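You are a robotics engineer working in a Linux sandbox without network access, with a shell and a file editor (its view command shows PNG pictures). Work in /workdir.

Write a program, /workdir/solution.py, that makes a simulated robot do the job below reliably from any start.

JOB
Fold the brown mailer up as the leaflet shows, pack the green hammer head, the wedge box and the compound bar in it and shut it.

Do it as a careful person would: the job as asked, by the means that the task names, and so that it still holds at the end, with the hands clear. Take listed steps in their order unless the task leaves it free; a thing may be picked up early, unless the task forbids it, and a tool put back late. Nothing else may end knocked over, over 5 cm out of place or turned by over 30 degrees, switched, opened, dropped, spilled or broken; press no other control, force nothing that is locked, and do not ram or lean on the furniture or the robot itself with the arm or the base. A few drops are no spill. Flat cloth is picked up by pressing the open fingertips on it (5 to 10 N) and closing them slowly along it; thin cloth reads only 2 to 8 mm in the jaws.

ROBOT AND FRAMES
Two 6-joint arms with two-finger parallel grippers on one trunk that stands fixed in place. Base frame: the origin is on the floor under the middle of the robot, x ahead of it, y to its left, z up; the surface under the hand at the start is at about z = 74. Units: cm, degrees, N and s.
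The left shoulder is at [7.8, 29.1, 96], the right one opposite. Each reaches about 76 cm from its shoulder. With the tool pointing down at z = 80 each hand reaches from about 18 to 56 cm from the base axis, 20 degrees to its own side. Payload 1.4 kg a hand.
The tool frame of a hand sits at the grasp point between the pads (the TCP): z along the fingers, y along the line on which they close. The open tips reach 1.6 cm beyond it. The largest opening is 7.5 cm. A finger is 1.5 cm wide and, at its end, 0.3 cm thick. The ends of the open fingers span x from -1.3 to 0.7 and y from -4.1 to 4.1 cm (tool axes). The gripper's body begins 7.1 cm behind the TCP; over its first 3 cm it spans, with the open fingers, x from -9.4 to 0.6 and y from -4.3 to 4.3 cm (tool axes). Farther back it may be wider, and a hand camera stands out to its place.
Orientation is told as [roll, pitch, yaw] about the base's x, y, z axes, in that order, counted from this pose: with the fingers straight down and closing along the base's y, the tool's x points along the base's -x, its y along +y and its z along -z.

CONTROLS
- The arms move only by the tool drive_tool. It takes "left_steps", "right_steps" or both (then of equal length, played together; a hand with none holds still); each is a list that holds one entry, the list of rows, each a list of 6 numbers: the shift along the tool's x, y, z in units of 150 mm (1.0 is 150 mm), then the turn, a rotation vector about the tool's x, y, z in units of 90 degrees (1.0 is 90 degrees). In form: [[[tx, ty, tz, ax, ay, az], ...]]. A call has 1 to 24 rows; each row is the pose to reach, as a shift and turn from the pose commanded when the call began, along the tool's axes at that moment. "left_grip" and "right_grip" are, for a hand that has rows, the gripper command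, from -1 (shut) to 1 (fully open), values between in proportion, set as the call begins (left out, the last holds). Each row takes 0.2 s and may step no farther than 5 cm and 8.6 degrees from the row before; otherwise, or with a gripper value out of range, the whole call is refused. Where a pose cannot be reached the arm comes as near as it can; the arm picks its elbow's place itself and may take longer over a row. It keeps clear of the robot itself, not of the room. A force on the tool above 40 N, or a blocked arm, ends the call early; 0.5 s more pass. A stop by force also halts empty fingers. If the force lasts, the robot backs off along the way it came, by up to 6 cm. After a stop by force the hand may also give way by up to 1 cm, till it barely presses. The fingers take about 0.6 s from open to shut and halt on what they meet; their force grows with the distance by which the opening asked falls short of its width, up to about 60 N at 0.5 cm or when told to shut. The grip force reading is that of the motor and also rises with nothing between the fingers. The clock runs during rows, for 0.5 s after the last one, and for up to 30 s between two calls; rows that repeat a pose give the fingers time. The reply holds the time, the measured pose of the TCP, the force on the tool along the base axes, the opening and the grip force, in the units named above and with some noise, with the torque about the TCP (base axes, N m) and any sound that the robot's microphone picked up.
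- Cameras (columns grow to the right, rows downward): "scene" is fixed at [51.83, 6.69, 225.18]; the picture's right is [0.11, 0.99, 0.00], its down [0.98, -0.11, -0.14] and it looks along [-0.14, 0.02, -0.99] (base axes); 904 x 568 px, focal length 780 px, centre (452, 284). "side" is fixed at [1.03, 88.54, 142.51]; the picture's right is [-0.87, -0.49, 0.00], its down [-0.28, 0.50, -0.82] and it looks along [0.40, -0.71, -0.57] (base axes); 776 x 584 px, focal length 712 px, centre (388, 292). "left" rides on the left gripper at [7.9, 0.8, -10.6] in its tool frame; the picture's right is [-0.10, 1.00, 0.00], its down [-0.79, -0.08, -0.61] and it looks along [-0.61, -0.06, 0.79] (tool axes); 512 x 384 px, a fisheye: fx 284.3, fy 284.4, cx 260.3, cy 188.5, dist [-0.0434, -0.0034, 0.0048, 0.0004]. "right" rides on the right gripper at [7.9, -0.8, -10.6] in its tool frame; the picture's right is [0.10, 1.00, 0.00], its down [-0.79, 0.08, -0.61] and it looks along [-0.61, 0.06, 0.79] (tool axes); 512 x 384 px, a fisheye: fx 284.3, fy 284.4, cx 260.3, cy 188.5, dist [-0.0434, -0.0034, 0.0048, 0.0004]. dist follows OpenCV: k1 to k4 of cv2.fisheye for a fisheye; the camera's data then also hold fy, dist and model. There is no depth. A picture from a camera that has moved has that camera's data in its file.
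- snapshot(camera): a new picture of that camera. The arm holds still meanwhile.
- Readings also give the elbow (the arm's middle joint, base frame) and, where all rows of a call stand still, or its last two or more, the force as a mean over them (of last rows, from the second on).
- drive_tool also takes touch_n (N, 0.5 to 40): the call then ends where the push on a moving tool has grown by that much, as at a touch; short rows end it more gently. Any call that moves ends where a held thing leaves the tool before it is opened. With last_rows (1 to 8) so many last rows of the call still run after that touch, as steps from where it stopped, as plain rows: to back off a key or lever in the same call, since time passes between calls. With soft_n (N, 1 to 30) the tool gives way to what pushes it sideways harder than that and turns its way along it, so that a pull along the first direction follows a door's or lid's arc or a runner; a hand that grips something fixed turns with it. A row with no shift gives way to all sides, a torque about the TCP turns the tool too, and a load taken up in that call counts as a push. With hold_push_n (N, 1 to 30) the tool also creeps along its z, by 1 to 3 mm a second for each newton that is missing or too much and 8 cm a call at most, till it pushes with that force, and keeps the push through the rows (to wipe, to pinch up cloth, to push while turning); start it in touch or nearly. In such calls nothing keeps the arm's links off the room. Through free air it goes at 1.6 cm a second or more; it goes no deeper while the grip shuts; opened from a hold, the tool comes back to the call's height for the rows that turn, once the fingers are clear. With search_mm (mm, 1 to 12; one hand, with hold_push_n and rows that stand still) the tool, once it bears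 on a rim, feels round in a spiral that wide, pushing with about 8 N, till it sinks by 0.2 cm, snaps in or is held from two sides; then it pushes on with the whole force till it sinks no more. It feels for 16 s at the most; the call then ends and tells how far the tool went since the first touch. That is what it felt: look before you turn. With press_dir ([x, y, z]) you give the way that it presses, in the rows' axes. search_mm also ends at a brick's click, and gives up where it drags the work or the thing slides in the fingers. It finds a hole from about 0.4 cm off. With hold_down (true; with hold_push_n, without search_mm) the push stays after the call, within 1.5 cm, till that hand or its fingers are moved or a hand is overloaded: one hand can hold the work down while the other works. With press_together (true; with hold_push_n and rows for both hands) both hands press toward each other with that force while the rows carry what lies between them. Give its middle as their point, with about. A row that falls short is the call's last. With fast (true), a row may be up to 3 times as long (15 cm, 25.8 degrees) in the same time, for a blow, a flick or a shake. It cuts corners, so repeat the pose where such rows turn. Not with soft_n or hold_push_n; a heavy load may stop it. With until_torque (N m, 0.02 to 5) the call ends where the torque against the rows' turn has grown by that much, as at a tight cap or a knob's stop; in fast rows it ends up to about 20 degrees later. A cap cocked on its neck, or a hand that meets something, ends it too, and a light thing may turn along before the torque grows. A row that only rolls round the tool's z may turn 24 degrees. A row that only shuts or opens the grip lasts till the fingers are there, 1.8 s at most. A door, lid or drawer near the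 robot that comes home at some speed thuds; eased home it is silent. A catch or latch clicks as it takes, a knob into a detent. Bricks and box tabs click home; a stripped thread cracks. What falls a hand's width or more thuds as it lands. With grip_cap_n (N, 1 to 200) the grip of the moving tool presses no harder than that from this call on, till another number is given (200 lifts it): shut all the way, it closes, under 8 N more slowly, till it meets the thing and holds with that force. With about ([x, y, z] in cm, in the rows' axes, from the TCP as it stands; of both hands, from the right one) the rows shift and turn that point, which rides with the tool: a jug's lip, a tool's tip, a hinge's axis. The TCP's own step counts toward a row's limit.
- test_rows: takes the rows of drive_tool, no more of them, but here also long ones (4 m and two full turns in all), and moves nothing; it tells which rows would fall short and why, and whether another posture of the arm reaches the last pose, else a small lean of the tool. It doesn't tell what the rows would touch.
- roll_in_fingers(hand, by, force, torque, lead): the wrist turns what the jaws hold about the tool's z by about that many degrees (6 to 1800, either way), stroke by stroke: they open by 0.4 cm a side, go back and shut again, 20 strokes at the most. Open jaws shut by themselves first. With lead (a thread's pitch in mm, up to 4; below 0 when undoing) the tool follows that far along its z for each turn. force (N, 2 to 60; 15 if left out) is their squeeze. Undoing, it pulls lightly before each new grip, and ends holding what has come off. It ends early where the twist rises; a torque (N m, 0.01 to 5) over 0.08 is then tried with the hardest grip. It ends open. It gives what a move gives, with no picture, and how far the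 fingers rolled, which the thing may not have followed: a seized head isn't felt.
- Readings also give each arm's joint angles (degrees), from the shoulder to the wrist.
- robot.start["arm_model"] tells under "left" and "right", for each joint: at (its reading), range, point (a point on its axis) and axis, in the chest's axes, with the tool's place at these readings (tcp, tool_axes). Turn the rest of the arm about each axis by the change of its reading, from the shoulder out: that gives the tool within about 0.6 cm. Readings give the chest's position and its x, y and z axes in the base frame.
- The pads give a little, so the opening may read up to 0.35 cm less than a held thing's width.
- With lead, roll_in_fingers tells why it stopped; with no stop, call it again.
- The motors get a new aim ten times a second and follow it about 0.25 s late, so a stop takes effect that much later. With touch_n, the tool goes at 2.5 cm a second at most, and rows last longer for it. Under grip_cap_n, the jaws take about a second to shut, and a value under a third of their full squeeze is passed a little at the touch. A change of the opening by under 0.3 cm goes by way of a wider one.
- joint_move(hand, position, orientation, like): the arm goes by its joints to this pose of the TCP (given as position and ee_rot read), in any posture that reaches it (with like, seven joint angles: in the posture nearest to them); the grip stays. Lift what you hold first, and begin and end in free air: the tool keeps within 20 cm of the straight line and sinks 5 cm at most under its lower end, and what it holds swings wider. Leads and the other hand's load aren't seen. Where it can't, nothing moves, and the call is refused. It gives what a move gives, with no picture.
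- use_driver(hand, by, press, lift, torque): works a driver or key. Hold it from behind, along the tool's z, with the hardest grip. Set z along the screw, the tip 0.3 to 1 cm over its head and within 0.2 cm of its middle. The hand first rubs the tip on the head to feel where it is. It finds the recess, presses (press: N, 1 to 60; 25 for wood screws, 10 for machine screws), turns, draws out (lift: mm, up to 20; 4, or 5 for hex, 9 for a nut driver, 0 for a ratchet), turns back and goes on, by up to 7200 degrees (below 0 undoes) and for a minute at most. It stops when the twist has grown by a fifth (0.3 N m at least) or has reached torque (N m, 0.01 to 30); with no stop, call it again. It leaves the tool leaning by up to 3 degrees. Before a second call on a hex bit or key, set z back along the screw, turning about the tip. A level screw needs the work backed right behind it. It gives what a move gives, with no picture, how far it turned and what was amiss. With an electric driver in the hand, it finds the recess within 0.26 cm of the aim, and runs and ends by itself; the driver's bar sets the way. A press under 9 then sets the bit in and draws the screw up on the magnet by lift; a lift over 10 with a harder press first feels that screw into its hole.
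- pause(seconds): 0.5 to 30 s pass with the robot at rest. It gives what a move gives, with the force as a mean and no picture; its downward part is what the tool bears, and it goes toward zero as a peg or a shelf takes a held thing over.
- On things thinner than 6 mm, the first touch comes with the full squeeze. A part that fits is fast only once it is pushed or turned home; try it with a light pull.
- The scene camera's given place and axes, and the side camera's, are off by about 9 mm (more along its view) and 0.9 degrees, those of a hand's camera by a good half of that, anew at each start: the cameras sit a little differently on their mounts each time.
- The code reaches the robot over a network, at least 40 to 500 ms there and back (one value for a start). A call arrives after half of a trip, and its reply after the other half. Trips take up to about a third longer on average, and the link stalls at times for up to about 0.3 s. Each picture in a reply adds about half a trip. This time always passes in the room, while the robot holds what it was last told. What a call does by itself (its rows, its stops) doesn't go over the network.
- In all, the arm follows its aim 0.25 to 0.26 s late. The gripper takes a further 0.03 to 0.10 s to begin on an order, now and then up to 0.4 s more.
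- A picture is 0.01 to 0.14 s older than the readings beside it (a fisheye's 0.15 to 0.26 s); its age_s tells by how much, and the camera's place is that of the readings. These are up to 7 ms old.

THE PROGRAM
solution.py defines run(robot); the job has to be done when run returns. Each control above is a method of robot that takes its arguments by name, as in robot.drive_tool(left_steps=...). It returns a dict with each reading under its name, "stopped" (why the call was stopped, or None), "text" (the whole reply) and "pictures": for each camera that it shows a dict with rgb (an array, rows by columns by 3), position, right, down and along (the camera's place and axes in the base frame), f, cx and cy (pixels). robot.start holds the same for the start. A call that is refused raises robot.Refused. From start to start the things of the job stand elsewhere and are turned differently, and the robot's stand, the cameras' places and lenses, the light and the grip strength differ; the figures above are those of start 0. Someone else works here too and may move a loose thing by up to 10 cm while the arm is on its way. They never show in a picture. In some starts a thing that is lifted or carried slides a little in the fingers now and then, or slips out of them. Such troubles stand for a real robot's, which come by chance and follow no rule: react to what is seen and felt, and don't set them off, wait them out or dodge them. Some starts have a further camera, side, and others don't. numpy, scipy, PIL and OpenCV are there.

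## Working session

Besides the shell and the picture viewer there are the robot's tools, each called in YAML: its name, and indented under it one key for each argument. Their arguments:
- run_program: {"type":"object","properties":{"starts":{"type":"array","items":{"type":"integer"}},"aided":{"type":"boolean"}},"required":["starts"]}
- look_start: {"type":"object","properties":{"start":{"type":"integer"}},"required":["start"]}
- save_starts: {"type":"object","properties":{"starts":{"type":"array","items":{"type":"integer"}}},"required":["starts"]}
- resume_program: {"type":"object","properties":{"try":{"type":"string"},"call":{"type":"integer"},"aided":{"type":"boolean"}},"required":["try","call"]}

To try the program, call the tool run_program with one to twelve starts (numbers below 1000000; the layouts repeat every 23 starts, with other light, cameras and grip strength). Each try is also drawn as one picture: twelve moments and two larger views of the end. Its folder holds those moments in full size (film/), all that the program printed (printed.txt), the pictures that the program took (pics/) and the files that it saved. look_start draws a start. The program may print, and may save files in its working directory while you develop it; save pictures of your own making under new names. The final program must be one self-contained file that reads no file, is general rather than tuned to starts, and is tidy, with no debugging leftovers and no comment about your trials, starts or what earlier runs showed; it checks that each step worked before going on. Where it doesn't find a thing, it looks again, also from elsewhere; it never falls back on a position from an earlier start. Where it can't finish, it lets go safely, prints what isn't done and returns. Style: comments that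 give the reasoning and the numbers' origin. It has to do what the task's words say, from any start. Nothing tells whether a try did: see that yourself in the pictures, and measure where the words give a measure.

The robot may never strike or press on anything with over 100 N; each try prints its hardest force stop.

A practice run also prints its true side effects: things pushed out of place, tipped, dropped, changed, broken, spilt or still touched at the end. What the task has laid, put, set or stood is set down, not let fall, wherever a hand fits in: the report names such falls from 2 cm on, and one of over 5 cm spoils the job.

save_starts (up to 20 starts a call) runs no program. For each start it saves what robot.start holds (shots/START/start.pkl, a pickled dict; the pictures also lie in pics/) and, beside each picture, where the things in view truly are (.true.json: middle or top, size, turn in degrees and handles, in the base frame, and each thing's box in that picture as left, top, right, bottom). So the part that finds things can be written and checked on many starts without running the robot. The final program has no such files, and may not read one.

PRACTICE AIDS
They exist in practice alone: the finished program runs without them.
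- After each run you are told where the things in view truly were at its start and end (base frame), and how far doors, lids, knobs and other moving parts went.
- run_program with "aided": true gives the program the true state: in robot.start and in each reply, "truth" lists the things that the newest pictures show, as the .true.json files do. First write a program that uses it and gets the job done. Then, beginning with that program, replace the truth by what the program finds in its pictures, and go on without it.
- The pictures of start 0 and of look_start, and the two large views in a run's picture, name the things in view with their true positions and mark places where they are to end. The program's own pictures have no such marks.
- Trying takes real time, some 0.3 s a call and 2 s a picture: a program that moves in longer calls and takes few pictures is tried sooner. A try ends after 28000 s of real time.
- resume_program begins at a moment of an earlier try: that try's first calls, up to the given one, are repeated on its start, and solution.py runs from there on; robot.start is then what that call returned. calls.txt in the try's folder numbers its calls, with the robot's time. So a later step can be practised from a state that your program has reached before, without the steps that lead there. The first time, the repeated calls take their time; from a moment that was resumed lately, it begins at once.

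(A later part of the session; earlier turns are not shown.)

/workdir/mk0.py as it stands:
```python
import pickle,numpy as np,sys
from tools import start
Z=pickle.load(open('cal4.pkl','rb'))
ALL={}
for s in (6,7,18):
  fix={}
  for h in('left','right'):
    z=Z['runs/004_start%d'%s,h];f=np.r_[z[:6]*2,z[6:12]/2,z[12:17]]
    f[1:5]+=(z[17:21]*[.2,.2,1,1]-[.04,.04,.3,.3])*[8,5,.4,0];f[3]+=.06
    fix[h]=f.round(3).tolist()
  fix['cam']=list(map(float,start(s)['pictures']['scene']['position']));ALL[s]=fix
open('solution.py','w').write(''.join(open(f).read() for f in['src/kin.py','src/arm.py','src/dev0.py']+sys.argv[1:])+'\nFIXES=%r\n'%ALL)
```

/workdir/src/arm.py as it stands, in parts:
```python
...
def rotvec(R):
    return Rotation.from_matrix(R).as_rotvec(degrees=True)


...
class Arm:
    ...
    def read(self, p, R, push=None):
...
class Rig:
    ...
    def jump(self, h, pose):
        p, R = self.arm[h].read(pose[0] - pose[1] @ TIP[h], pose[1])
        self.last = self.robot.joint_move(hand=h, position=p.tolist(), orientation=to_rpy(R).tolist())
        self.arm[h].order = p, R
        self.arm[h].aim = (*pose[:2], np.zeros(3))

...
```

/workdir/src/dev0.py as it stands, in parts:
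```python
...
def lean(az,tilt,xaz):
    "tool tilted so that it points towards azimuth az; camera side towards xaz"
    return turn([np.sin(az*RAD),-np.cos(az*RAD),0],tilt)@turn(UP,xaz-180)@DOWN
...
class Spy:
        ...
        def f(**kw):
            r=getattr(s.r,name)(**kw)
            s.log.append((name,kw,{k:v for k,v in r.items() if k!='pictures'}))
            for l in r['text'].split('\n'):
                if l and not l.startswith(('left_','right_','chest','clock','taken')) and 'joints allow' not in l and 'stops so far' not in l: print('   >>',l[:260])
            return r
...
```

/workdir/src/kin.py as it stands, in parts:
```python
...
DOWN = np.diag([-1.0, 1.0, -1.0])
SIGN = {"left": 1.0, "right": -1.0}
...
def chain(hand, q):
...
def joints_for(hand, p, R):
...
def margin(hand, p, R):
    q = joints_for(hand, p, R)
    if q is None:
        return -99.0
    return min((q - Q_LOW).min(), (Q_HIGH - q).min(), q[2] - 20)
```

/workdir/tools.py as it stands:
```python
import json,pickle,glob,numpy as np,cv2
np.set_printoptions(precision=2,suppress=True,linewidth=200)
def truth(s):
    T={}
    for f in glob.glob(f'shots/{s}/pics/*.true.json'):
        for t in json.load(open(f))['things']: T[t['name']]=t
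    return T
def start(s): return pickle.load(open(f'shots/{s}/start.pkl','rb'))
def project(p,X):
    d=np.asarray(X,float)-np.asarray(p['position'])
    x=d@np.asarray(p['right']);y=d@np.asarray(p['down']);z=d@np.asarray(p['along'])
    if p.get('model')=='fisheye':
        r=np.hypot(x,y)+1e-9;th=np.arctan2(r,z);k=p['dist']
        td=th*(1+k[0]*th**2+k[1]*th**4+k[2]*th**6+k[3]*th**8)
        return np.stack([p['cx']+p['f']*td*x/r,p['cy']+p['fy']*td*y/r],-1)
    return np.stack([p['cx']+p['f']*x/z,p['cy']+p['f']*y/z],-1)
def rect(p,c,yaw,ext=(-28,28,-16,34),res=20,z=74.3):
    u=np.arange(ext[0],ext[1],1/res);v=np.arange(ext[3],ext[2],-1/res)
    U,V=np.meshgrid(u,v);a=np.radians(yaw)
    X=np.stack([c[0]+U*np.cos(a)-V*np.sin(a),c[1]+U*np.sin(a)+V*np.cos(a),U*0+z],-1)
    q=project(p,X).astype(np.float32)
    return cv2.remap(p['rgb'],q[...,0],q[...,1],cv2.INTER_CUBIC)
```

```bash
cd /workdir && cp e1.py e_front.py && cat > e1.py <<'E'
A=lambda *a:np.array(a,float)
def exp(d):
    rng=np.random.default_rng(d.n);robot=d.robot.r
    for h in SIGN: d.jump(h,(A(32,28*SIGN[h],90),DOWN))
    out=[];t0=time.time()
    def rows(h,poses):
        p0,R0=d.arm[h].order
        return [[np.r_[R0.T@(p-p0)/15,rotvec(R0.T@R)/90].tolist() for p,R in poses]]
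    def rand(h,c,mt=55):
        for k in range(200):
            R=lean(rng.uniform(-180,180),mt*rng.uniform()**.8,rng.uniform(-180,180))
            if margin(h,c,R)>8: return R
    while len(out)<700 and time.time()-t0<420:
        if len(out)%5==4:
            h=rng.choice(list(SIGN));c=A(rng.uniform(18,24),SIGN[h]*rng.uniform(-10,45),rng.uniform(75,95));R=rand(h,c,90)
            if R is None: continue
            P={h:[(c+A(t,0,0),R) for t in np.linspace(23,0,24)]}
        else:
            c=A(rng.uniform(26,48),rng.uniform(-10,10),rng.uniform(75,84));P={}
            for h in SIGN:
                p=c+A(rng.uniform(-10,10),-3*SIGN[h],rng.uniform(0,8));R=rand(h,p)
                if R is not None: P[h]=[(p+A(0,SIGN[h]*t,0),R) for t in np.linspace(20,0,24)]
            if len(P)<2: continue
        if any(margin(h,*x)<3 for h in P for x in P[h][::4]): continue
        try: r=robot.test_rows(**{h+'_steps':rows(h,P[h]) for h in P})['text']
        except robot.Refused as e: r='REF '+str(e)
        out.append((P,r))
    pickle.dump(out,open('self.pkl','wb'));print(len(out),time.time()-t0)
E
python3 mk0.py e1.py
```

```text
(no output)
```

run_program:
  starts: [18]
  aided: true

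```text
start 18: the program ran to its end; ended at 210 s after 705 calls; force stops 0; side effects: none; picture: runs/014_start18/film.png
truly, at the start (base frame, cm): brown mailer middle [37.3, -3.6, 74.1], turned -98.0 degrees; green hammer head middle [37.7, 41.1, 75.1], turned 177.0 degrees; brown mailer inside top [37.7, -3.7, 74.3], turned -98.0 degrees; wedge box middle [49.4, -35.2, 74.9], turned -61.0 degrees; compound bar middle [31.2, -35.1, 74.9], turned -4.0 degrees; brown mailer left front ear middle [29.7, 10.3, 74.1], turned to -0.0 degrees (shut 90.0, open 0.0); brown mailer left outer wall middle [39.1, 10.0, 74.1], turned to 0.0 degrees (shut 90.0, open 0.0); brown mailer left wall top middle [39.6, 13.6, 74.1], turned to 0.0 degrees (shut 90.0, open 0.0); brown mailer front wall middle [27.9, -2.3, 74.1], turned to 0.0 degrees (shut 90.0, open 0.0); brown mailer left inner wall middle [40.1, 17.2, 74.1], turned to 0.0 degrees (shut 90.0, open 0.0); brown mailer left back ear middle [48.3, 7.8, 74.1], turned to 0.0 degrees (shut 90.0, open 0.0); brown mailer back wall middle [46.7, -4.9, 74.1], turned to -0.0 degrees (shut 90.0, open 0.0); brown mailer right front ear middle [26.3, -15.0, 74.1], turned to -0.0 degrees (shut 90.0, open 0.0); brown mailer right outer wall middle [35.4, -17.2, 74.1], turned to 0.0 degrees (shut 90.0, open 0.0); brown mailer left lid wing middle [57.6, 5.4, 74.1], turned to 0.0 degrees (shut 90.0, open 0.0); brown mailer lid middle [56.0, -6.2, 74.1], turned to -0.0 degrees (shut 90.0, open 0.0)
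truly, at the end (base frame, cm): brown mailer middle [37.3, -3.6, 74.1], turned -98.0 degrees; green hammer head middle [37.7, 41.1, 75.1], turned 177.0 degrees; brown mailer inside top [37.7, -3.7, 74.3], turned -98.0 degrees; wedge box middle [49.4, -35.2, 74.9], turned -61.0 degrees; compound bar middle [31.2, -35.1, 74.9], turned -4.0 degrees; brown mailer right inner wall middle [34.4, -24.4, 74.1], turned to 0.0 degrees (shut 90.0, open 0.0); brown mailer right wall top middle [34.9, -20.8, 74.1], turned to 0.0 degrees (shut 90.0, open 0.0); brown mailer right outer wall middle [35.4, -17.2, 74.1], turned to 0.0 degrees (shut 90.0, open 0.0); brown mailer left inner wall middle [40.1, 17.2, 74.1], turned to 0.0 degrees (shut 90.0, open 0.0); brown mailer right front ear middle [26.3, -15.0, 74.1], turned to -0.0 degrees (shut 90.0, open 0.0); brown mailer left wall top middle [39.6, 13.6, 74.1], turned to 0.0 degrees (shut 90.0, open 0.0); brown mailer right back ear middle [44.8, -17.5, 74.1], turned to 0.0 degrees (shut 90.0, open 0.0); brown mailer left front ear middle [29.7, 10.3, 74.1], turned to -0.0 degrees (shut 90.0, open 0.0); brown mailer left outer wall middle [39.1, 10.0, 74.1], turned to 0.0 degrees (shut 90.0, open 0.0); brown mailer right lid wing middle [54.4, -17.8, 74.1], turned to 0.0 degrees (shut 90.0, open 0.0); brown mailer front wall middle [27.9, -2.3, 74.1], turned to 0.0 degrees (shut 90.0, open 0.0)
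truly, parts that move: brown mailer left front ear turns from 90 (shut) to 0 (open) degrees: -0 at the start, -0 to -0 on the way, -0 at the end; brown mailer left outer wall turns from 90 (shut) to 0 (open) degrees: 0 at the start, 0 to 0 on the way, 0 at the end; brown mailer left wall top turns from 90 (shut) to 0 (open) degrees: 0 at the start, 0 to 0 on the way, 0 at the end; brown mailer front wall turns from 90 (shut) to 0 (open) degrees: 0 at the start, 0 to 0 on the way, 0 at the end; brown mailer left inner wall turns from 90 (shut) to 0 (open) degrees: 0 at the start, 0 to 0 on the way, 0 at the end; brown mailer left back ear turns from 90 (shut) to 0 (open) degrees: 0 at the start, 0 to 0 on the way, 0 at the end; brown mailer back wall turns from 90 (shut) to 0 (open) degrees: -0 at the start, -0 to -0 on the way, -0 at the end; brown mailer right front ear turns from 90 (shut) to 0 (open) degrees: -0 at the start, -0 to -0 on the way, -0 at the end
700 281.5810465812683
```

```bash
cd /workdir && python3 -c "
import pickle,glob
D=pickle.load(open(sorted(glob.glob('runs/*'))[-1]+'/self.pkl','rb'))
for P,r in D[:8]: print(r[:600],'\n')
"
```

```text
left hand would fall short: row 1, 2, 3, 4, 5, 6, 7, 8, 9, 10, 11, 12, 13, 14, 15, 16, 17, 18, 19, 20, 21, 22, 23, 24 (row 1: the arm would meet the robot's body; short by 2.1 cm and 32.0 degrees; no clear posture reaches the last pose from here; it does with the tool turned by [-7.0, 13.0, -1.0] degrees about the base axes) 

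right hand would fall short: row 1, 2, 3, 4, 5, 6, 8, 9, 10, 11, 12, 13, 14, 15, 16, 17, 18, 19, 20, 21, 22, 23, 24 (row 1: the arm would meet the robot's body; short by 0.4 cm and 2.0 degrees; no clear posture reaches the last pose from here; it does with the tool turned by [-15.0, 4.0, -1.0] degrees about the base axes) 

every row is in reach 

left hand would fall short: row 1, 2, 3, 4, 5, 6, 7, 8, 9, 10, 11, 12, 13, 14, 15, 16, 17, 18, 19, 20, 21, 22, 23, 24 (row 1: the arm would meet the robot's body; short by 0.7 cm and 1.0 degrees; no clear posture reaches the last pose from here; it does with the tool turned by [12.0, -1.0, -9.0] degrees about the base axes) 

right hand would fall short: row 18, 19, 20, 21, 22, 23, 24 (row 18: the arm would meet the robot's body; short by 0.4 cm and 0.0 degrees; no clear posture reaches the last pose from here; it does with the tool turned by [2.0, 21.0, -22.0] degrees about the base axes) 

every row is in reach 

left hand would fall short: row 18, 19, 20 (row 18: the arm would meet the other arm; short by 0.7 cm and 0.0 degrees; another posture of the arm reaches the last pose)
right hand would fall short: row 19, 20 (row 19: the arm would meet the other arm; short by 0.9 cm and 0.0 degrees; another posture of the arm reaches the last pose) 

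left hand would fall short: row 13, 14, 15 (row 13: the arm would meet the other arm; short by 0.9 cm and 0.0 degrees; another posture of the arm reaches the last pose)
right hand would fall short: row 14, 15 (row 14: the arm would meet the other arm; short by 0.8 cm and 0.0 degrees; another posture of the arm reaches the last pose) 
```

```bash
cd /workdir && cat > self1.py <<'E'
from tools import *
exec(open('src/kin.py').read())
import re,collections
D=[x for f in sorted(glob.glob('runs/*/self.pkl')) for x in pickle.load(open(f,'rb'))]
C=collections.Counter();PAIR=[];FREE=[];BODY=[];BFREE=[]
for P,r in D:
    ev=[(int(m[2]),m[1],m[3],float(m[4]),float(m[5])) for m in re.finditer(r'(left|right) hand would fall short: .*?\(row (\d+): ([^;]*); short by ([\d.]+) cm and ([\d.]+) deg',r)]
    ev.sort()
    C[(len(P),)+((ev[0][0]>1,ev[0][2]) if ev else (r[:60],))]+=1
    if not ev and r.startswith('every'):
        if len(P)==2: FREE+=[{h:P[h][k] for h in P} for k in(17,20,23)]
        BFREE+=[(h,*P[h][k]) for h in P for k in(0,12,23)]
    if ev and ev[0][0]>1:
        k,h,why,cm,deg=ev[0];k-=1
        st=P[h][k][0]-P[h][k-1][0];p=P[h][k][0]-st/np.linalg.norm(st)*cm
        if 'other' in why:
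            g='left' if h=='right' else 'right'
            PAIR.append({h:(p,P[h][k][1]),g:P[g][k-(h=='left')]})
        if 'body' in why: BODY.append((h,p,P[h][k][1],cm,deg))
if __name__=='__main__':
  for c in C.items(): print(c)
  for h,p,R,cm,deg in BODY[:60]:
    q=joints_for(h,p,R);_,_,Pp,A=chain(h,q)
    print(h[0],cm,deg,p.round(0),q.round(0),Pp[3].round(0),Pp[4].round(0),(p+R@[8,0,-11]).round(0))
E
python3 self1.py
```

```text
((2, False, "the arm would meet the robot's body"), 46)
((2, 'every row is in reach'), 302)
((1, True, "the arm would meet the robot's body"), 66)
((2, True, 'the arm would meet the other arm'), 209)
((1, 'every row is in reach'), 73)
((2, False, 'joint 6 at its end (1 is at the shoulder)'), 2)
((1, False, 'joint 4 at its end (1 is at the shoulder)'), 1)
((2, True, "the arm would meet the robot's body"), 1)
r 0.4 0.0 [ 29. -26.  83.] [ 37.  12. 140.  36. 143.  80.] [ 25. -15. 103.] [ 25. -16.  96.] [ 20. -16.  83.]
r 1.2 0.0 [ 27. -37.  77.] [-24.  12. 146.  12.  82.   0.] [ 26. -39. 101.] [ 27. -40.  94.] [ 18. -34.  86.]
l 0.6 0.0 [26. 28. 92.] [-48.   8. 152.  40.   7. -30.] [ 19.  45. 101.] [18. 43. 94.] [13. 30. 91.]
r 0.8 0.0 [21.  2. 82.] [ 58.  19. 121.  33.  92.  99.] [ 22.  -4. 106.] [23. -3. 99.] [14.  6. 93.]
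l 0.9 0.0 [29. -7. 84.] [ 74.  28. 123.  -9. 122. -48.] [ 15.  -0. 101.] [16. -5. 95.] [24.  4. 90.]
r 0.5 0.0 [ 25. -41.  84.] [-66.  37. 123.  59.  47.  31.] [ 19. -59.  96.] [ 17. -55.  90.] [ 22. -44.  97.]
r 0.6 0.0 [ 31. -15.  80.] [ 54.  48. 102.  57. 143.  41.] [29.  2. 96.] [27. -1. 89.] [ 19. -11.  84.]
l 0.8 0.0 [21. 35. 85.] [-29. -12. 147.  43.  89.  38.] [ 22.  39. 109.] [ 22.  39. 101.] [17. 27. 95.]
l 0.5 0.0 [28.  1. 79.] [ 69.  27. 147. -41. 125. -10.] [14.  9. 96.] [16.  4. 91.] [19. 11. 80.]
l 0.5 0.0 [21.  9. 86.] [ 34. -13. 153.  18.  46. -76.] [ 20.  21. 107.] [ 22.  19. 100.] [26. 22. 87.]
r 0.6 0.0 [ 19. -40.  86.] [-30.   6. 132.  54.  96.   2.] [ 28. -43. 108.] [ 27. -42. 101.] [ 15. -36.  98.]
r 1.2 0.0 [32.  4. 76.] [ 65.  51.  88.  41. 137.  71.] [24.  9. 98.] [24.  9. 91.] [19.  7. 78.]
r 0.7 0.0 [ 20. -40.  87.] [-23. -14. 143.  53.  88. -86.] [ 23. -37. 111.] [ 23. -37. 103.] [ 17. -48.  97.]
l 0.9 0.0 [22. 21. 84.] [ 33. -31. 162.  19.  92.  -6.] [ 15.  24. 107.] [ 18.  22. 101.] [12. 28. 90.]
r 1.1 0.0 [ 25. -12.  75.] [ 58.  42. 113.  40. 116.  12.] [25.  0. 96.] [24. -2. 89.] [ 17. -13.  86.]
l 0.9 0.0 [32. 19. 83.] [ 58.  36. 137.   9. 159. -33.] [20.  7. 94.] [20.  8. 87.] [21. 20. 91.]
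l 1.0 0.0 [31. 17. 85.] [ 52.  29. 113.  64. 147.  85.] [ 27.   2. 103.] [25.  5. 97.] [19.  9. 85.]
l 0.7 0.0 [21. 10. 85.] [ 37.   1. 138.  41.  79. 104.] [ 24.  16. 108.] [ 24.  16. 100.] [19.  4. 97.]
l 0.4 0.0 [22. 27. 82.] [  5.   2. 144.  37.  87.  11.] [ 27.  28. 105.] [27. 28. 98.] [14. 27. 93.]
l 0.6 0.0 [27. 16. 79.] [ 59.  12. 156.  -8. 120. -52.] [16. 14. 99.] [17. 12. 92.] [23. 24. 89.]
r 1.1 0.0 [ 23. -39.  75.] [   1.   29.  142.   32.  107. -101.] [ 31. -29.  96.] [ 28. -30.  89.] [ 29. -43.  86.]
l 1.2 0.0 [24. 45. 86.] [  -2.   -1.  153.   30.  130. -100.] [ 24.  31. 103.] [24. 31. 96.] [ 26.  44. 100.]
r 1.0 0.0 [ 25. -35.  84.] [-62.  57. 126.  64.  24. -13.] [ 20. -55.  85.] [ 16. -49.  83.] [ 16. -39.  92.]
l 1.3 0.0 [26. 44. 77.] [-28.  16. 142.  12. 100.  -6.] [ 27.  41. 101.] [28. 42. 94.] [17. 39. 86.]
r 0.7 0.0 [ 25. -44.  76.] [-34.  10. 155.   3. 108.  87.] [ 22. -40. 100.] [ 23. -41.  93.] [ 30. -34.  84.]
l 1.0 0.0 [32. 43. 85.] [-40.  -8. 163. -25.  61. -17.] [ 17.  39. 102.] [21. 43. 98.] [19. 42. 84.]
r 1.1 0.0 [ 23. -24.  81.] [ 27. -10. 155.  30. 114.  84.] [ 20. -23. 105.] [ 21. -22.  98.] [ 17. -15.  88.]
l 0.4 0.0 [21. 13. 79.] [ 45.  19. 131.  31.  84.  -4.] [ 26.  10. 103.] [26. 10. 95.] [17. 19. 90.]
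r 0.4 0.0 [25.  4. 83.] [ 65.  15. 145. -33.  97.  -5.] [ 16.  -9. 100.] [18. -4. 96.] [19. -8. 83.]
r 1.0 0.0 [ 25. -27.  76.] [ 21.   7. 159.   9.  90. -80.] [ 22. -24. 100.] [ 23. -24.  93.] [ 26. -36.  87.]
l 0.8 0.0 [21. 14. 81.] [ 31.   7. 141.  37.  86.  90.] [ 26.  18. 105.] [25. 18. 97.] [18.  8. 92.]
r 0.5 0.0 [ 23. -16.  89.] [ 65. -45. 166.  14. 125.   3.] [  9. -23. 107.] [ 11. -19. 102.] [ 12. -24.  90.]
r 0.5 0.0 [25. -9. 81.] [ 63.   9. 144.   5. 114. -13.] [ 16. -10. 103.] [17. -7. 96.] [ 17. -18.  88.]
r 0.8 0.0 [ 22. -37.  81.] [  1.  -3. 152.  37. 128.  99.] [ 24. -30. 104.] [ 23. -30.  97.] [ 24. -24.  85.]
l 0.5 0.0 [21. 14. 76.] [ 37.  16. 145.  19.  91.  74.] [ 24.  16. 100.] [24. 16. 93.] [14.  9. 87.]
r 0.6 0.0 [ 25. -34.  83.] [ 21.   9. 144.  44. 113. -81.] [ 27. -22. 103.] [ 25. -23.  96.] [ 28. -36.  96.]
l 0.6 0.0 [24. 29. 79.] [ 25.  -9. 166.   5. 105. -32.] [ 18.  25. 102.] [20. 24. 95.] [15. 34. 88.]
r 1.2 0.0 [ 24. -34.  79.] [-51.  22. 147.  22.  49.  10.] [ 20. -48.  98.] [ 19. -47.  90.] [ 16. -33.  90.]
l 0.7 0.0 [22. 26. 94.] [ 18. -37. 139.  57.  98.  20.] [ 17.  26. 118.] [ 19.  26. 111.] [ 10.  25. 101.]
l 1.1 0.0 [39. -4. 77.] [ 63.  54. 119. -50. 132. -62.] [20.  1. 88.] [23. -4. 84.] [31.  6. 81.]
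r 0.6 0.0 [23.  7. 80.] [ 62.  25. 121.   5.  74. -43.] [ 21.  -2. 103.] [23.  1. 97.] [26. -6. 85.]
r 1.1 0.0 [32.  3. 84.] [ 64.  29. 108.  20. 134.  43.] [ 22.   2. 105.] [23.  5. 98.] [19.  2. 86.]
r 1.1 0.0 [30.  8. 76.] [ 49.  46. 134. -51.  80.  88.] [ 24. -10.  90.] [28. -5. 85.] [19.  5. 83.]
r 0.9 0.0 [ 21. -26.  80.] [ 15.  -8. 157.  24.  95.  21.] [ 22. -26. 104.] [ 23. -26.  97.] [ 11. -25.  90.]
l 0.8 0.0 [25. -3. 76.] [ 38.  47. 132. -38.  42.  57.] [28. 13. 90.] [32. 10. 84.] [19.  6. 83.]
r 1.3 0.0 [ 32. -40.  80.] [-50.  40. 120.  39.  28. -29.] [ 27. -55.  95.] [ 26. -54.  88.] [ 19. -42.  84.]
l 1.2 0.0 [29. -8. 82.] [ 69.  37.  96.  34. 104. -66.] [ 20.  -7. 105.] [21. -9. 97.] [31. -0. 93.]
l 1.2 0.0 [29. -2. 78.] [ 69.  38. 111.  25. 111. -90.] [19. -4. 99.] [19. -4. 92.] [32.  0. 91.]
l 0.6 0.0 [22. 39. 83.] [  2. -11. 156.  34. 109. -80.] [ 22.  29. 105.] [22. 29. 98.] [20. 43. 96.]
r 1.0 0.0 [ 19. -43.  95.] [-29. -33. 137.  52. 110.   3.] [ 17. -36. 118.] [ 20. -38. 111.] [ 11. -34. 101.]
l 1.0 0.0 [21. 27. 82.] [ -5.   2. 146.  36.  73. -11.] [ 27.  32. 105.] [27. 32. 97.] [14. 31. 92.]
r 0.8 0.0 [28.  9. 78.] [ 64.  36. 107.  15.  84. -74.] [ 22.   3. 101.] [24.  6. 94.] [33. -0. 87.]
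r 0.6 0.0 [ 28. -19.  77.] [ 46.  47. 106.  65. 132.  84.] [32. -3. 95.] [29. -6. 89.] [19. -9. 80.]
r 1.1 0.0 [28.  9. 87.] [ 60.  21. 146. -53.  72. -86.] [ 17. -10.  98.] [21. -5. 95.] [33. -3. 90.]
r 0.8 0.0 [ 21. -29.  82.] [  -9.    5.  142.   56.   64. -105.] [ 28. -34. 105.] [ 26. -33.  98.] [ 23. -41.  88.]
r 0.5 0.0 [ 22. -22.  78.] [ 26.   7. 148.  26.  77. -55.] [ 25. -21. 103.] [ 25. -21.  95.] [ 22. -32.  88.]
l 1.0 0.0 [21. 20. 81.] [ 24.  -2. 148.  35.  94.  70.] [ 24.  22. 105.] [24. 22. 98.] [15. 13. 92.]
l 0.5 0.0 [19. 14. 75.] [ 15.  36. 139.  24.  60.  62.] [31. 23. 93.] [28. 24. 86.] [20. 13. 89.]
l 0.6 0.0 [26. 21. 90.] [-18. -19. 158.  17.  34.  12.] [ 19.  34. 106.] [ 22.  35. 100.] [14. 26. 94.]
r 0.7 0.0 [29. -0. 88.] [ 75.  23. 122.  18. 135. -69.] [ 14.   0. 104.] [15.  2. 97.] [25. -6. 99.]
```

```bash
cd /workdir && cat > self2.py <<'E'
from self1 import *
from scipy.optimize import least_squares
def frames(h,p,R):
    q=joints_for(h,p,R);_,_,P,A=chain(h,q);s=SIGN[h]
    def fr(a,b,y):
        x=(b-a)/np.linalg.norm(b-a);return np.stack([x,y,np.cross(x,y)],1)
    x5=R[:,2];z5=A[4]*s
    return [(p,R),(P[4],np.stack([x5,np.cross(z5,x5),z5],1)),(P[3],fr(P[3],P[4],A[3])),(P[2],fr(P[2],P[3],A[3])),(P[1],fr(P[1],P[2],A[3]))]
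CAP=[(0,[0,3.9,1.3],[-1,4,-7],1.),(0,[0,-3.9,1.3],[-1,-4,-7],1.),(0,[0,3.9,1.3],[-8,4,-6.5],1.),(0,[0,-3.9,1.3],[-8,-4,-6.5],1.),
(0,[-8,3,-8.4],[-8,-3,-8.4],2.),(0,[-1,3,-8.4],[-1,-3,-8.4],2.),(0,[-4.4,0,-10],[-4.4,0,-15],3.5),(0,[8.5,1,-11.5],[8.5,-1,-11.5],2.5),(0,[0,0,-12],[8,0,-12],1.5),
(1,[0,0,-2],[0,0,2],3.5),(2,[0,0,5],[7.4,0,5],3.5),(2,[0,-3,0],[0,3,0],3.5),(3,[5,0,4],[25,0,0],3.5),(4,[0,0,0],[26,0,0],4.5)]
LK=np.array([c[0] for c in CAP]);X0=np.array([[*c[1],*c[2],c[3]] for c in CAP],float)
def pack(L):
    F=[frames(*x) for x in L];return np.array([[f[k][0] for k in LK] for f in F]),np.array([[f[k][1] for k in LK] for f in F])
def ends(F,X): return F[0]+np.einsum('nkij,kj->nki',F[1],X[:,:3]),F[0]+np.einsum('nkij,kj->nki',F[1],X[:,3:6])
def segd(a,b,c,d):
    u=b-a;v=d-c;w=a-c;A=(u*u).sum(-1)+1e-9;B=(u*v).sum(-1);C=(v*v).sum(-1)+1e-9;D=(u*w).sum(-1);E=(v*w).sum(-1)
    s=np.clip((B*E-C*D)/(A*C-B*B+1e-9),0,1);t=np.clip((B*s+E)/C,0,1);s=np.clip((B*t-D)/A,0,1)
    return np.linalg.norm(w+s[...,None]*u-t[...,None]*v,axis=-1)
def pairgap(FL,FR,X,full=False):
    a,b=ends(FL,X);c,d=ends(FR,X)
    g=(segd(a[:,:,None],b[:,:,None],c[:,None],d[:,None])-X[:,6][:,None]-X[:,6]).reshape(len(a),-1)
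    return g if full else g.min(1)
Y0=np.array([14,82,90,0,4,6.,6.,8.])
def bodygap(F,X,Y):
    a,b=ends(F,X);t=np.linspace(0,1,5)[:,None,None,None];p=(a+t*(b-a))[:,:,:-2];r=X[:-2,6]
    g1=np.hypot(np.maximum(p[...,0]-Y[0],0),np.maximum(np.maximum(Y[1]-p[...,2],p[...,2]-Y[2]),0))
    g2=np.hypot(p[...,0]-Y[3],p[...,1])-Y[4]
    g3=np.sqrt((p[...,0]-Y[5])**2+(abs(p[...,1])-30)**2+np.maximum(abs(p[...,2]-90)-Y[7],0)**2)-Y[6]
    return (np.minimum(np.minimum(g1,g2),g3)-r).min((0,2))
if __name__=='__main__':
    FL,FR=[pack([(h,*P[h]) for P in PAIR]) for h in SIGN];GL,GR=[pack([(h,*P[h]) for P in FREE[2::3]]) for h in SIGN]
    FB=pack([b[:3] for b in BODY]);GB=pack(BFREE[2::3])
    def res(z):
        X=z[:-8].reshape(-1,7);Y=z[-8:]
        return np.r_[pairgap(FL,FR,X),bodygap(FB,X,Y),np.minimum(pairgap(GL,GR,X),0),np.minimum(bodygap(GB,X,Y),0),(X-X0).ravel()*.25,(Y-Y0)*.05]
    z=np.r_[X0.ravel(),Y0];n=len(PAIR);m=len(BODY)
    for it in range(2):
        r=res(z);print(np.percentile(r[:n],[1,10,50,90,99]),np.percentile(r[n:n+m],[1,10,50,90,99]),np.sort(r[n+m:-len(z)])[:5])
        if not it: z=least_squares(res,z,loss='soft_l1',f_scale=.7,max_nfev=25).x
    print(z[:-8].reshape(-1,7),z[-8:]);pickle.dump((z[:-8].reshape(-1,7),z[-8:]),open('selfmodel.pkl','wb'))
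    k=pairgap(FL,FR,z[:-8].reshape(-1,7),True).argmin(1);print(np.bincount(np.r_[k//len(CAP),k%len(CAP)]))
E
time python3 self2.py
```

```text
[-4.4  -3.12 -1.4   1.94  3.31] [-2.59 -2.15  1.51  3.53  4.17] [-6.98 -6.95 -6.95 -6.94 -6.92]
[-0.56 -0.26  0.08  0.78  2.03] [-0.39 -0.25 -0.13 -0.05  0.62] [-1.11 -0.79 -0.59 -0.53 -0.5 ]
[[  2.62   3.36   1.89  -3.     4.44  -8.37   0.16]
 [  1.16  -4.25   1.34  -2.52  -4.85  -8.67   0.13]
 [  0.19   4.23   1.98 -13.81   5.03  -8.63   0.16]
 [  1.43  -6.     2.35 -11.16  -5.3   -5.24   0.17]
 [ -9.12   7.27  -9.18 -12.58  -9.37  -7.4    0.25]
 [ -0.46   5.93  -9.13  -0.49  -3.1   -8.56   0.12]
 [ -4.36   0.05 -10.06  -4.41   0.03 -15.    -1.39]
 [ 11.78   2.37  -5.68   7.54  -4.32 -13.8    0.05]
 [ -2.13   0.    -8.58   8.91   1.12 -12.48   0.13]
 [  1.1    0.41  -1.39   0.42  -0.37   1.61  -0.11]
 [ -1.77  -1.43   6.76  14.05  -1.68  12.84   0.5 ]
 [  0.58  -5.86   2.67  -0.77   2.86  -0.48   0.01]
 [  4.98   0.     3.9   24.98  -0.31  -0.07  -0.34]
 [  0.04  -0.47   0.72  26.04  -1.87  -2.6    2.54]] [17.54 81.08 89.2  -1.23  2.2   8.66  2.62  5.65]
[32 31 62 56 62 24  0 16 36  4 90  1  0  4]
real	0m30.918s
user	0m28.576s
sys	0m4.409s
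```

```bash
cd /workdir && cat > t.py <<'E'
from self2 import *
np.set_printoptions(precision=1)
FL,FR=[pack([(h,*P[h]) for P in PAIR]) for h in SIGN];GL,GR=[pack([(h,*P[h]) for P in FREE+PAIR]) for h in SIGN]
n=len(CAP);g=pairgap(GL,GR,X0,True).reshape(-1,n,n);g=np.concatenate([g,g.transpose(0,2,1)])
print(g.min(0))
E
python3 t.py
```

```text
[[-2.  -2.  -2.  -2.  -2.7 -2.9 -4.2 -3.1 -2.4 -4.3 -3.2  1.7  2.  11.1]
 [-2.  -2.  -2.  -2.  -2.8 -3.  -4.3 -2.7 -2.4 -4.  -4.1  1.4  1.7 13.1]
 [-2.  -2.  -2.  -1.9 -3.  -2.9 -4.3 -3.2 -2.5 -3.9 -3.9 -2.   0.6  7.8]
 [-2.  -2.  -1.9 -2.  -3.  -3.  -4.4 -3.3 -2.3 -3.9 -4.5 -1.9 -0.3  8.9]
 [-2.7 -2.8 -3.  -3.  -3.9 -3.9 -5.5 -4.3 -3.5 -4.6 -5.4 -4.1 -3.5  6.3]
 [-2.9 -3.  -2.9 -3.  -3.9 -3.9 -5.3 -4.5 -3.5 -4.6 -4.2 -0.5 -0.4  9.4]
 [-4.2 -4.3 -4.3 -4.4 -5.5 -5.3 -6.9 -5.3 -5.  -6.9 -6.1 -5.8 -5.3  4.6]
 [-3.1 -2.7 -3.2 -3.3 -4.3 -4.5 -5.3 -4.5 -3.6 -5.3 -5.3 -2.4 -2.4  4.3]
 [-2.4 -2.4 -2.5 -2.3 -3.5 -3.5 -5.  -3.6 -2.8 -4.9 -4.  -1.4 -0.9  5.9]
 [-4.3 -4.  -3.9 -3.9 -4.6 -4.6 -6.9 -5.3 -4.9 -6.8 -6.8 -6.7 -6.4  2. ]
 [-3.2 -4.1 -3.9 -4.5 -5.4 -4.2 -6.1 -5.3 -4.  -6.8 -6.8 -6.9 -7.  -2.1]
 [ 1.7  1.4 -2.  -1.9 -4.1 -0.5 -5.8 -2.4 -1.4 -6.7 -6.9 -7.  -6.9 -2.1]
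 [ 2.   1.7  0.6 -0.3 -3.5 -0.4 -5.3 -2.4 -0.9 -6.4 -7.  -6.9 -6.9 -1.6]
 [11.1 13.1  7.8  8.9  6.3  9.4  4.6  4.3  5.9  2.  -2.1 -2.1 -1.6  8.8]]
```

```bash
cd /workdir && python3 -c "
from tools import *
o=[]
for s,c,h in ((4,'scene','right'),(10,'scene','right'),(13,'scene','right'),(15,'scene','right'),(6,'side','left'),(7,'side','left'),(18,'side','left'),(9,'side','left')):
    S=start(s);p=S['pictures'][c];cen=np.array(S[h+'_position'])+[0,0,14];im=p['rgb'];im=(255*np.clip(im/np.percentile(im,95),0,1)**.55).astype(np.uint8)
    u=project(p,cen);r=p['f']*20/np.linalg.norm(p['position']-cen);k=175/r
    o.append(cv2.warpAffine(im,np.array([[k,0,175-k*u[0]],[0,k,175-k*u[1]]]),(350,350),flags=cv2.INTER_CUBIC))
cv2.imwrite('v/a.png',np.vstack([np.hstack(o[:4]),np.hstack(o[4:])])[...,::-1])
"
```

```text
(no output)
```

View /workdir/v/a.png

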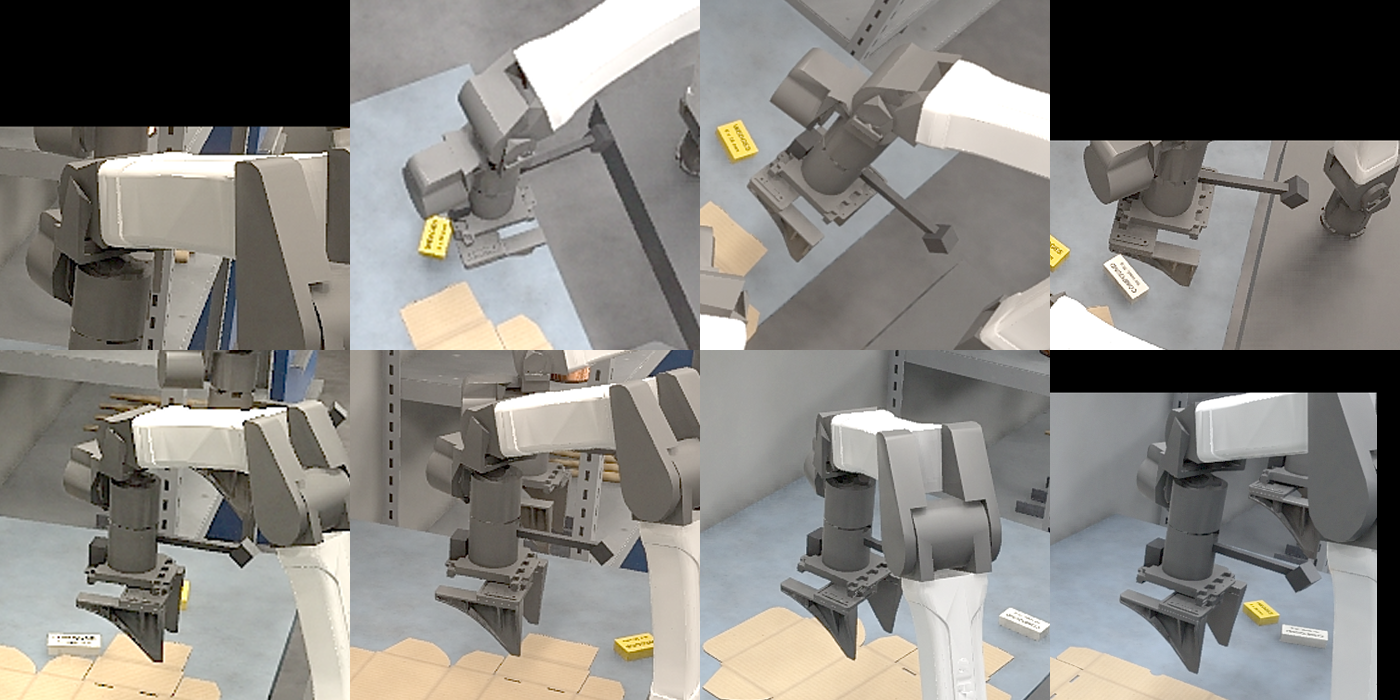

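```bash
cd /workdir && cat > t.py <<'E'
from self2 import *
np.set_printoptions(precision=0)
c=0
for P,r in D:
    if len(P)<2 or 'body' in r: continue
    F=[pack([(h,*x) for x in P[h]]) for h in SIGN]
    g=pairgap(*F,X0,True);k=g.min(1).argmin()
    print(' '.join('%d'%round(x) for x in g.min(1)),re.findall(r'(left|right) hand would fall short: row ([\d, ]+)',r));c+=1
    if c>28:break
E
python3 t.py
```

```text
21 19 18 16 14 13 11 10 8 6 5 4 2 1 1 -1 -2 -3 -3 -5 -4 -5 -6 -7 []
25 23 21 20 18 16 15 13 11 10 8 7 5 4 2 1 -1 -2 -1 -1 -2 -4 -4 -5 []
16 15 13 12 11 10 8 7 5 4 2 1 1 0 0 0 -1 -2 -3 -4 -4 -4 -5 -7 [('left', '18, 19, 20 '), ('right', '19, 20 ')]
20 18 16 15 13 11 9 8 6 4 3 1 0 -2 -4 -5 -5 -5 -6 -7 -6 -6 -6 -7 [('left', '13, 14, 15 '), ('right', '14, 15 ')]
26 25 23 21 19 18 16 14 13 11 9 7 6 4 2 1 -1 -3 -3 -3 -2 -3 -4 -5 [('left', '20, 21, 22 '), ('right', '21, 22 ')]
22 21 19 18 16 14 13 11 10 8 6 5 4 2 1 -1 -2 -2 -3 -4 -4 -3 -4 -4 []
18 16 15 13 12 10 9 7 6 5 3 1 0 -2 -4 -5 -5 -4 -4 -5 -6 -7 -7 -6 []
22 21 19 17 16 14 12 11 9 8 6 5 3 2 0 -1 -2 -3 -3 -4 -6 -7 -6 -7 [('left', '17, 18, 19 '), ('right', '18, 19 ')]
15 14 12 10 9 7 6 4 3 2 1 0 0 -1 -2 -3 -4 -4 -4 -2 -2 -2 -2 -2 []
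16 15 13 11 10 8 6 5 3 2 1 0 -2 -3 -3 -4 -5 -4 -5 -5 -5 -4 -4 -5 []
27 25 23 22 20 18 17 15 13 12 10 9 7 6 5 3 2 1 -1 -2 -3 -4 -4 -4 [('left', '24 ')]
25 23 22 20 18 17 15 13 11 10 8 6 4 3 1 -1 -2 -1 -1 -1 0 0 -2 -3 []
19 17 15 14 12 10 8 7 5 3 2 0 -2 -4 -4 -5 -6 -5 -6 -7 -7 -7 -6 -5 [('left', '12, 13, 14 '), ('right', '13, 14 ')]
27 26 24 23 21 19 18 16 15 13 12 10 9 8 7 6 4 3 1 0 -2 -2 -2 -1 [('left', '24 ')]
20 18 16 15 13 11 9 8 6 4 3 1 -1 -1 -1 -3 -4 -3 -4 -5 -7 -6 -6 -6 []
21 19 17 15 14 12 10 8 7 5 3 1 0 -2 -4 -4 -5 -7 -6 -5 -6 -6 -5 -5 [('left', '14, 15, 16 '), ('right', '15, 16 ')]
20 18 17 15 13 11 10 8 6 5 3 1 0 -1 -1 -3 -5 -6 -7 -6 -5 -6 -6 -5 [('left', '13, 14, 15 '), ('right', '14, 15 ')]
23 21 19 18 16 14 13 11 10 8 6 5 3 2 0 -1 -2 -3 -3 -3 -4 -5 -5 -4 []
25 24 22 21 19 17 16 14 13 11 9 8 7 5 4 4 3 3 2 1 -1 -1 -2 -3 [('left', '23, 24 '), ('right', '22, 23 ')]
20 18 16 14 13 11 10 8 6 5 3 2 1 0 0 -1 -2 -2 -3 -4 -3 -4 -5 -5 []
14 12 10 8 7 5 3 2 0 -1 -3 -4 -5 -5 -5 -5 -4 -4 -5 -3 -3 -3 -4 -4 [('left', '9, 10, 11 '), ('right', '10, 11 ')]
26 24 23 21 19 17 16 14 12 10 9 7 5 3 2 0 -2 -2 -2 -3 -4 -3 -4 -5 []
7 5 4 2 0 -1 -3 -4 -4 -4 -5 -4 -3 -4 -4 -3 -3 -4 -3 -4 -3 -4 -4 -4 [('left', '6, 7, 8 '), ('right', '7, 8 ')]
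21 19 18 16 14 13 11 9 8 6 5 3 2 1 0 -1 -3 -5 -5 -5 -4 -4 -4 -5 []
19 17 15 13 11 10 8 6 4 2 1 -1 -3 -4 -5 -5 -3 -3 -3 -3 -3 -4 -5 -6 []
13 11 10 8 6 5 3 1 0 -1 -2 -1 -2 -3 -4 -4 -3 -3 -2 -2 -3 -4 -3 -1 []
25 23 22 20 18 17 15 14 12 10 9 7 5 4 2 1 -1 -2 -3 -2 -3 -4 -6 -7 []
25 24 22 20 19 17 16 14 13 11 10 8 7 6 5 3 2 0 -1 -2 -3 -2 -3 -4 [('left', '22, 23, 24 '), ('right', '23, 24 ')]
24 23 21 20 18 17 15 13 12 10 8 6 5 3 1 0 -2 -4 -4 -4 -4 -4 -4 -3 []
```

```bash
cd /workdir && sed -i 's/GL,GR=\[pack(\[(h,\*P\[h\]) for P in FREE\[2::3\]\]) for h in SIGN\]/GL,GR=[pack([(h,P[h][0]+[0,SIGN[h],0],P[h][1]) for P in PAIR]) for h in SIGN]/; s/(2,\[0,0,5\],\[7.4,0,5\],3.5)/(2,[7.4,0,4],[7.4,0,7],3.2),(2,[2,0,3.5],[7.4,0,3.5],2)/; s/\*.25,(Y-Y0)/*.4,(Y-Y0)/' self2.py && time python3 self2.py
```

```text
[-4.4  -3.12 -1.4   1.26  2.56] [-2.59 -2.15  1.51  3.53  4.17] [-4.08 -4.   -3.79 -3.59 -3.39]
[-1.02 -0.48  0.05  0.54  1.14] [-2.06 -0.19 -0.09 -0.02  0.54] [-0.72 -0.43 -0.28 -0.22 -0.21]
[[  4.39   4.73   1.95   3.15   3.66  -8.55   0.08]
 [ -0.26  -4.66   1.31  -0.88  -4.55  -7.02   0.04]
 [ -0.41   5.07   1.85  -9.57   6.42  -6.     0.12]
 [  2.45  -3.36   2.76 -10.02  -6.25  -5.14   0.09]
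 [-11.77   3.88  -9.02 -12.94  -7.43 -10.29  -1.93]
 [ -1.28   2.95  -8.22  -1.    -3.23  -8.56   0.41]
 [ -4.6    0.18  -8.85  -3.6    1.16 -14.82   0.46]
 [  8.51   2.59 -12.28  10.91  -0.37 -12.65   0.03]
 [ -0.04  -0.37 -12.44   8.03  -0.37 -12.63   0.19]
 [  0.27   3.67  -2.55   0.     0.     2.    -0.  ]
 [  5.23  -0.05   6.55   7.69   0.01   7.2    3.48]
 [  2.01   0.03   3.51   7.65  -1.66   3.21   1.62]
 [  0.36  -1.61   0.33   1.01   3.5    0.71   2.39]
 [  4.95  -0.14   3.75  25.23  -0.85   0.09   4.25]
 [ -0.     0.08  -0.07  26.     0.24  -0.17   4.9 ]] [ 17.06  21.95  92.06   5.11 -20.59   2.05  11.5  -22.42]
[ 15   9  34  48  18  25   5  20  10   3 181  12  12  24   2]
real	0m34.125s
user	0m32.473s
sys	0m3.935s
```

```bash
cd /workdir && python3 - <<'E'
s=open('self2.py').read()
s=s.replace("def pairgap(FL,FR,X,full=False):","SKIP=99.*np.outer(LK==0,LK==0)\ndef pairgap(FL,FR,X,full=False,skip=1):").replace("-X[:,6][:,None]-X[:,6])","-X[:,6][:,None]-X[:,6]+SKIP*skip)")
s=s.replace("GB=pack(BFREE[2::3])","GB=pack([(h,*P[h][-1]) for P,r in D if len(P)==1 and r.startswith('every') for h in P])").replace("(Y-Y0)*.05","(Y-Y0)*.2")
open('self2.py','w').write(s)
E
time python3 self2.py
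```

```text
[-2.78 -1.07  0.55  1.86  2.93] [-2.59 -2.15  1.51  3.53  4.17] [-2.72 -2.62 -2.5  -2.5  -2.5 ]
[-1.19 -0.55  0.02  0.54  1.16] [-1.29 -0.46 -0.06  0.52  1.31] [-0.58 -0.58 -0.46 -0.33 -0.3 ]
[[  0.62   4.47   1.37   0.21   7.95  -7.18   0.05]
 [ -0.28  -3.63   1.55  -1.87  -5.36  -6.6    0.46]
 [  0.13   3.45   1.42  -9.22   5.8   -4.81   0.58]
 [  1.79  -4.61  -0.05  -9.2   -6.44  -6.27   0.46]
 [ -7.87   3.01  -8.12  -8.99  -2.03  -8.29   1.63]
 [ -0.79   2.63  -9.25  -1.    -3.    -8.4    1.74]
 [ -4.7   -0.93 -10.14  -4.82   0.58 -14.74   3.07]
 [ 11.44   1.74 -11.73   9.06  -1.38 -12.67   0.11]
 [  0.44  -1.65 -12.16   8.34   1.28 -11.32   0.27]
 [  2.     0.81  -0.92   0.08   0.78   2.05   2.83]
 [  5.22   0.07   4.3    7.64   0.11   7.29   3.61]
 [  2.1    0.38   3.94   7.34   0.03   3.51   2.35]
 [  0.71  -1.62   0.78   0.11   1.94   0.23   3.63]
 [  4.94  -1.03   3.36  25.25  -0.27   0.32   4.06]
 [ -0.    -0.03  -0.12  25.99  -0.39  -0.45   5.25]] [16.05 77.73 89.21 -1.1   2.7   4.85  5.94  5.95]
[  6   1  13  14  16   3   8  25  10  28 242   4  27  17   4]
real	0m27.773s
user	0m26.067s
sys	0m3.859s
```

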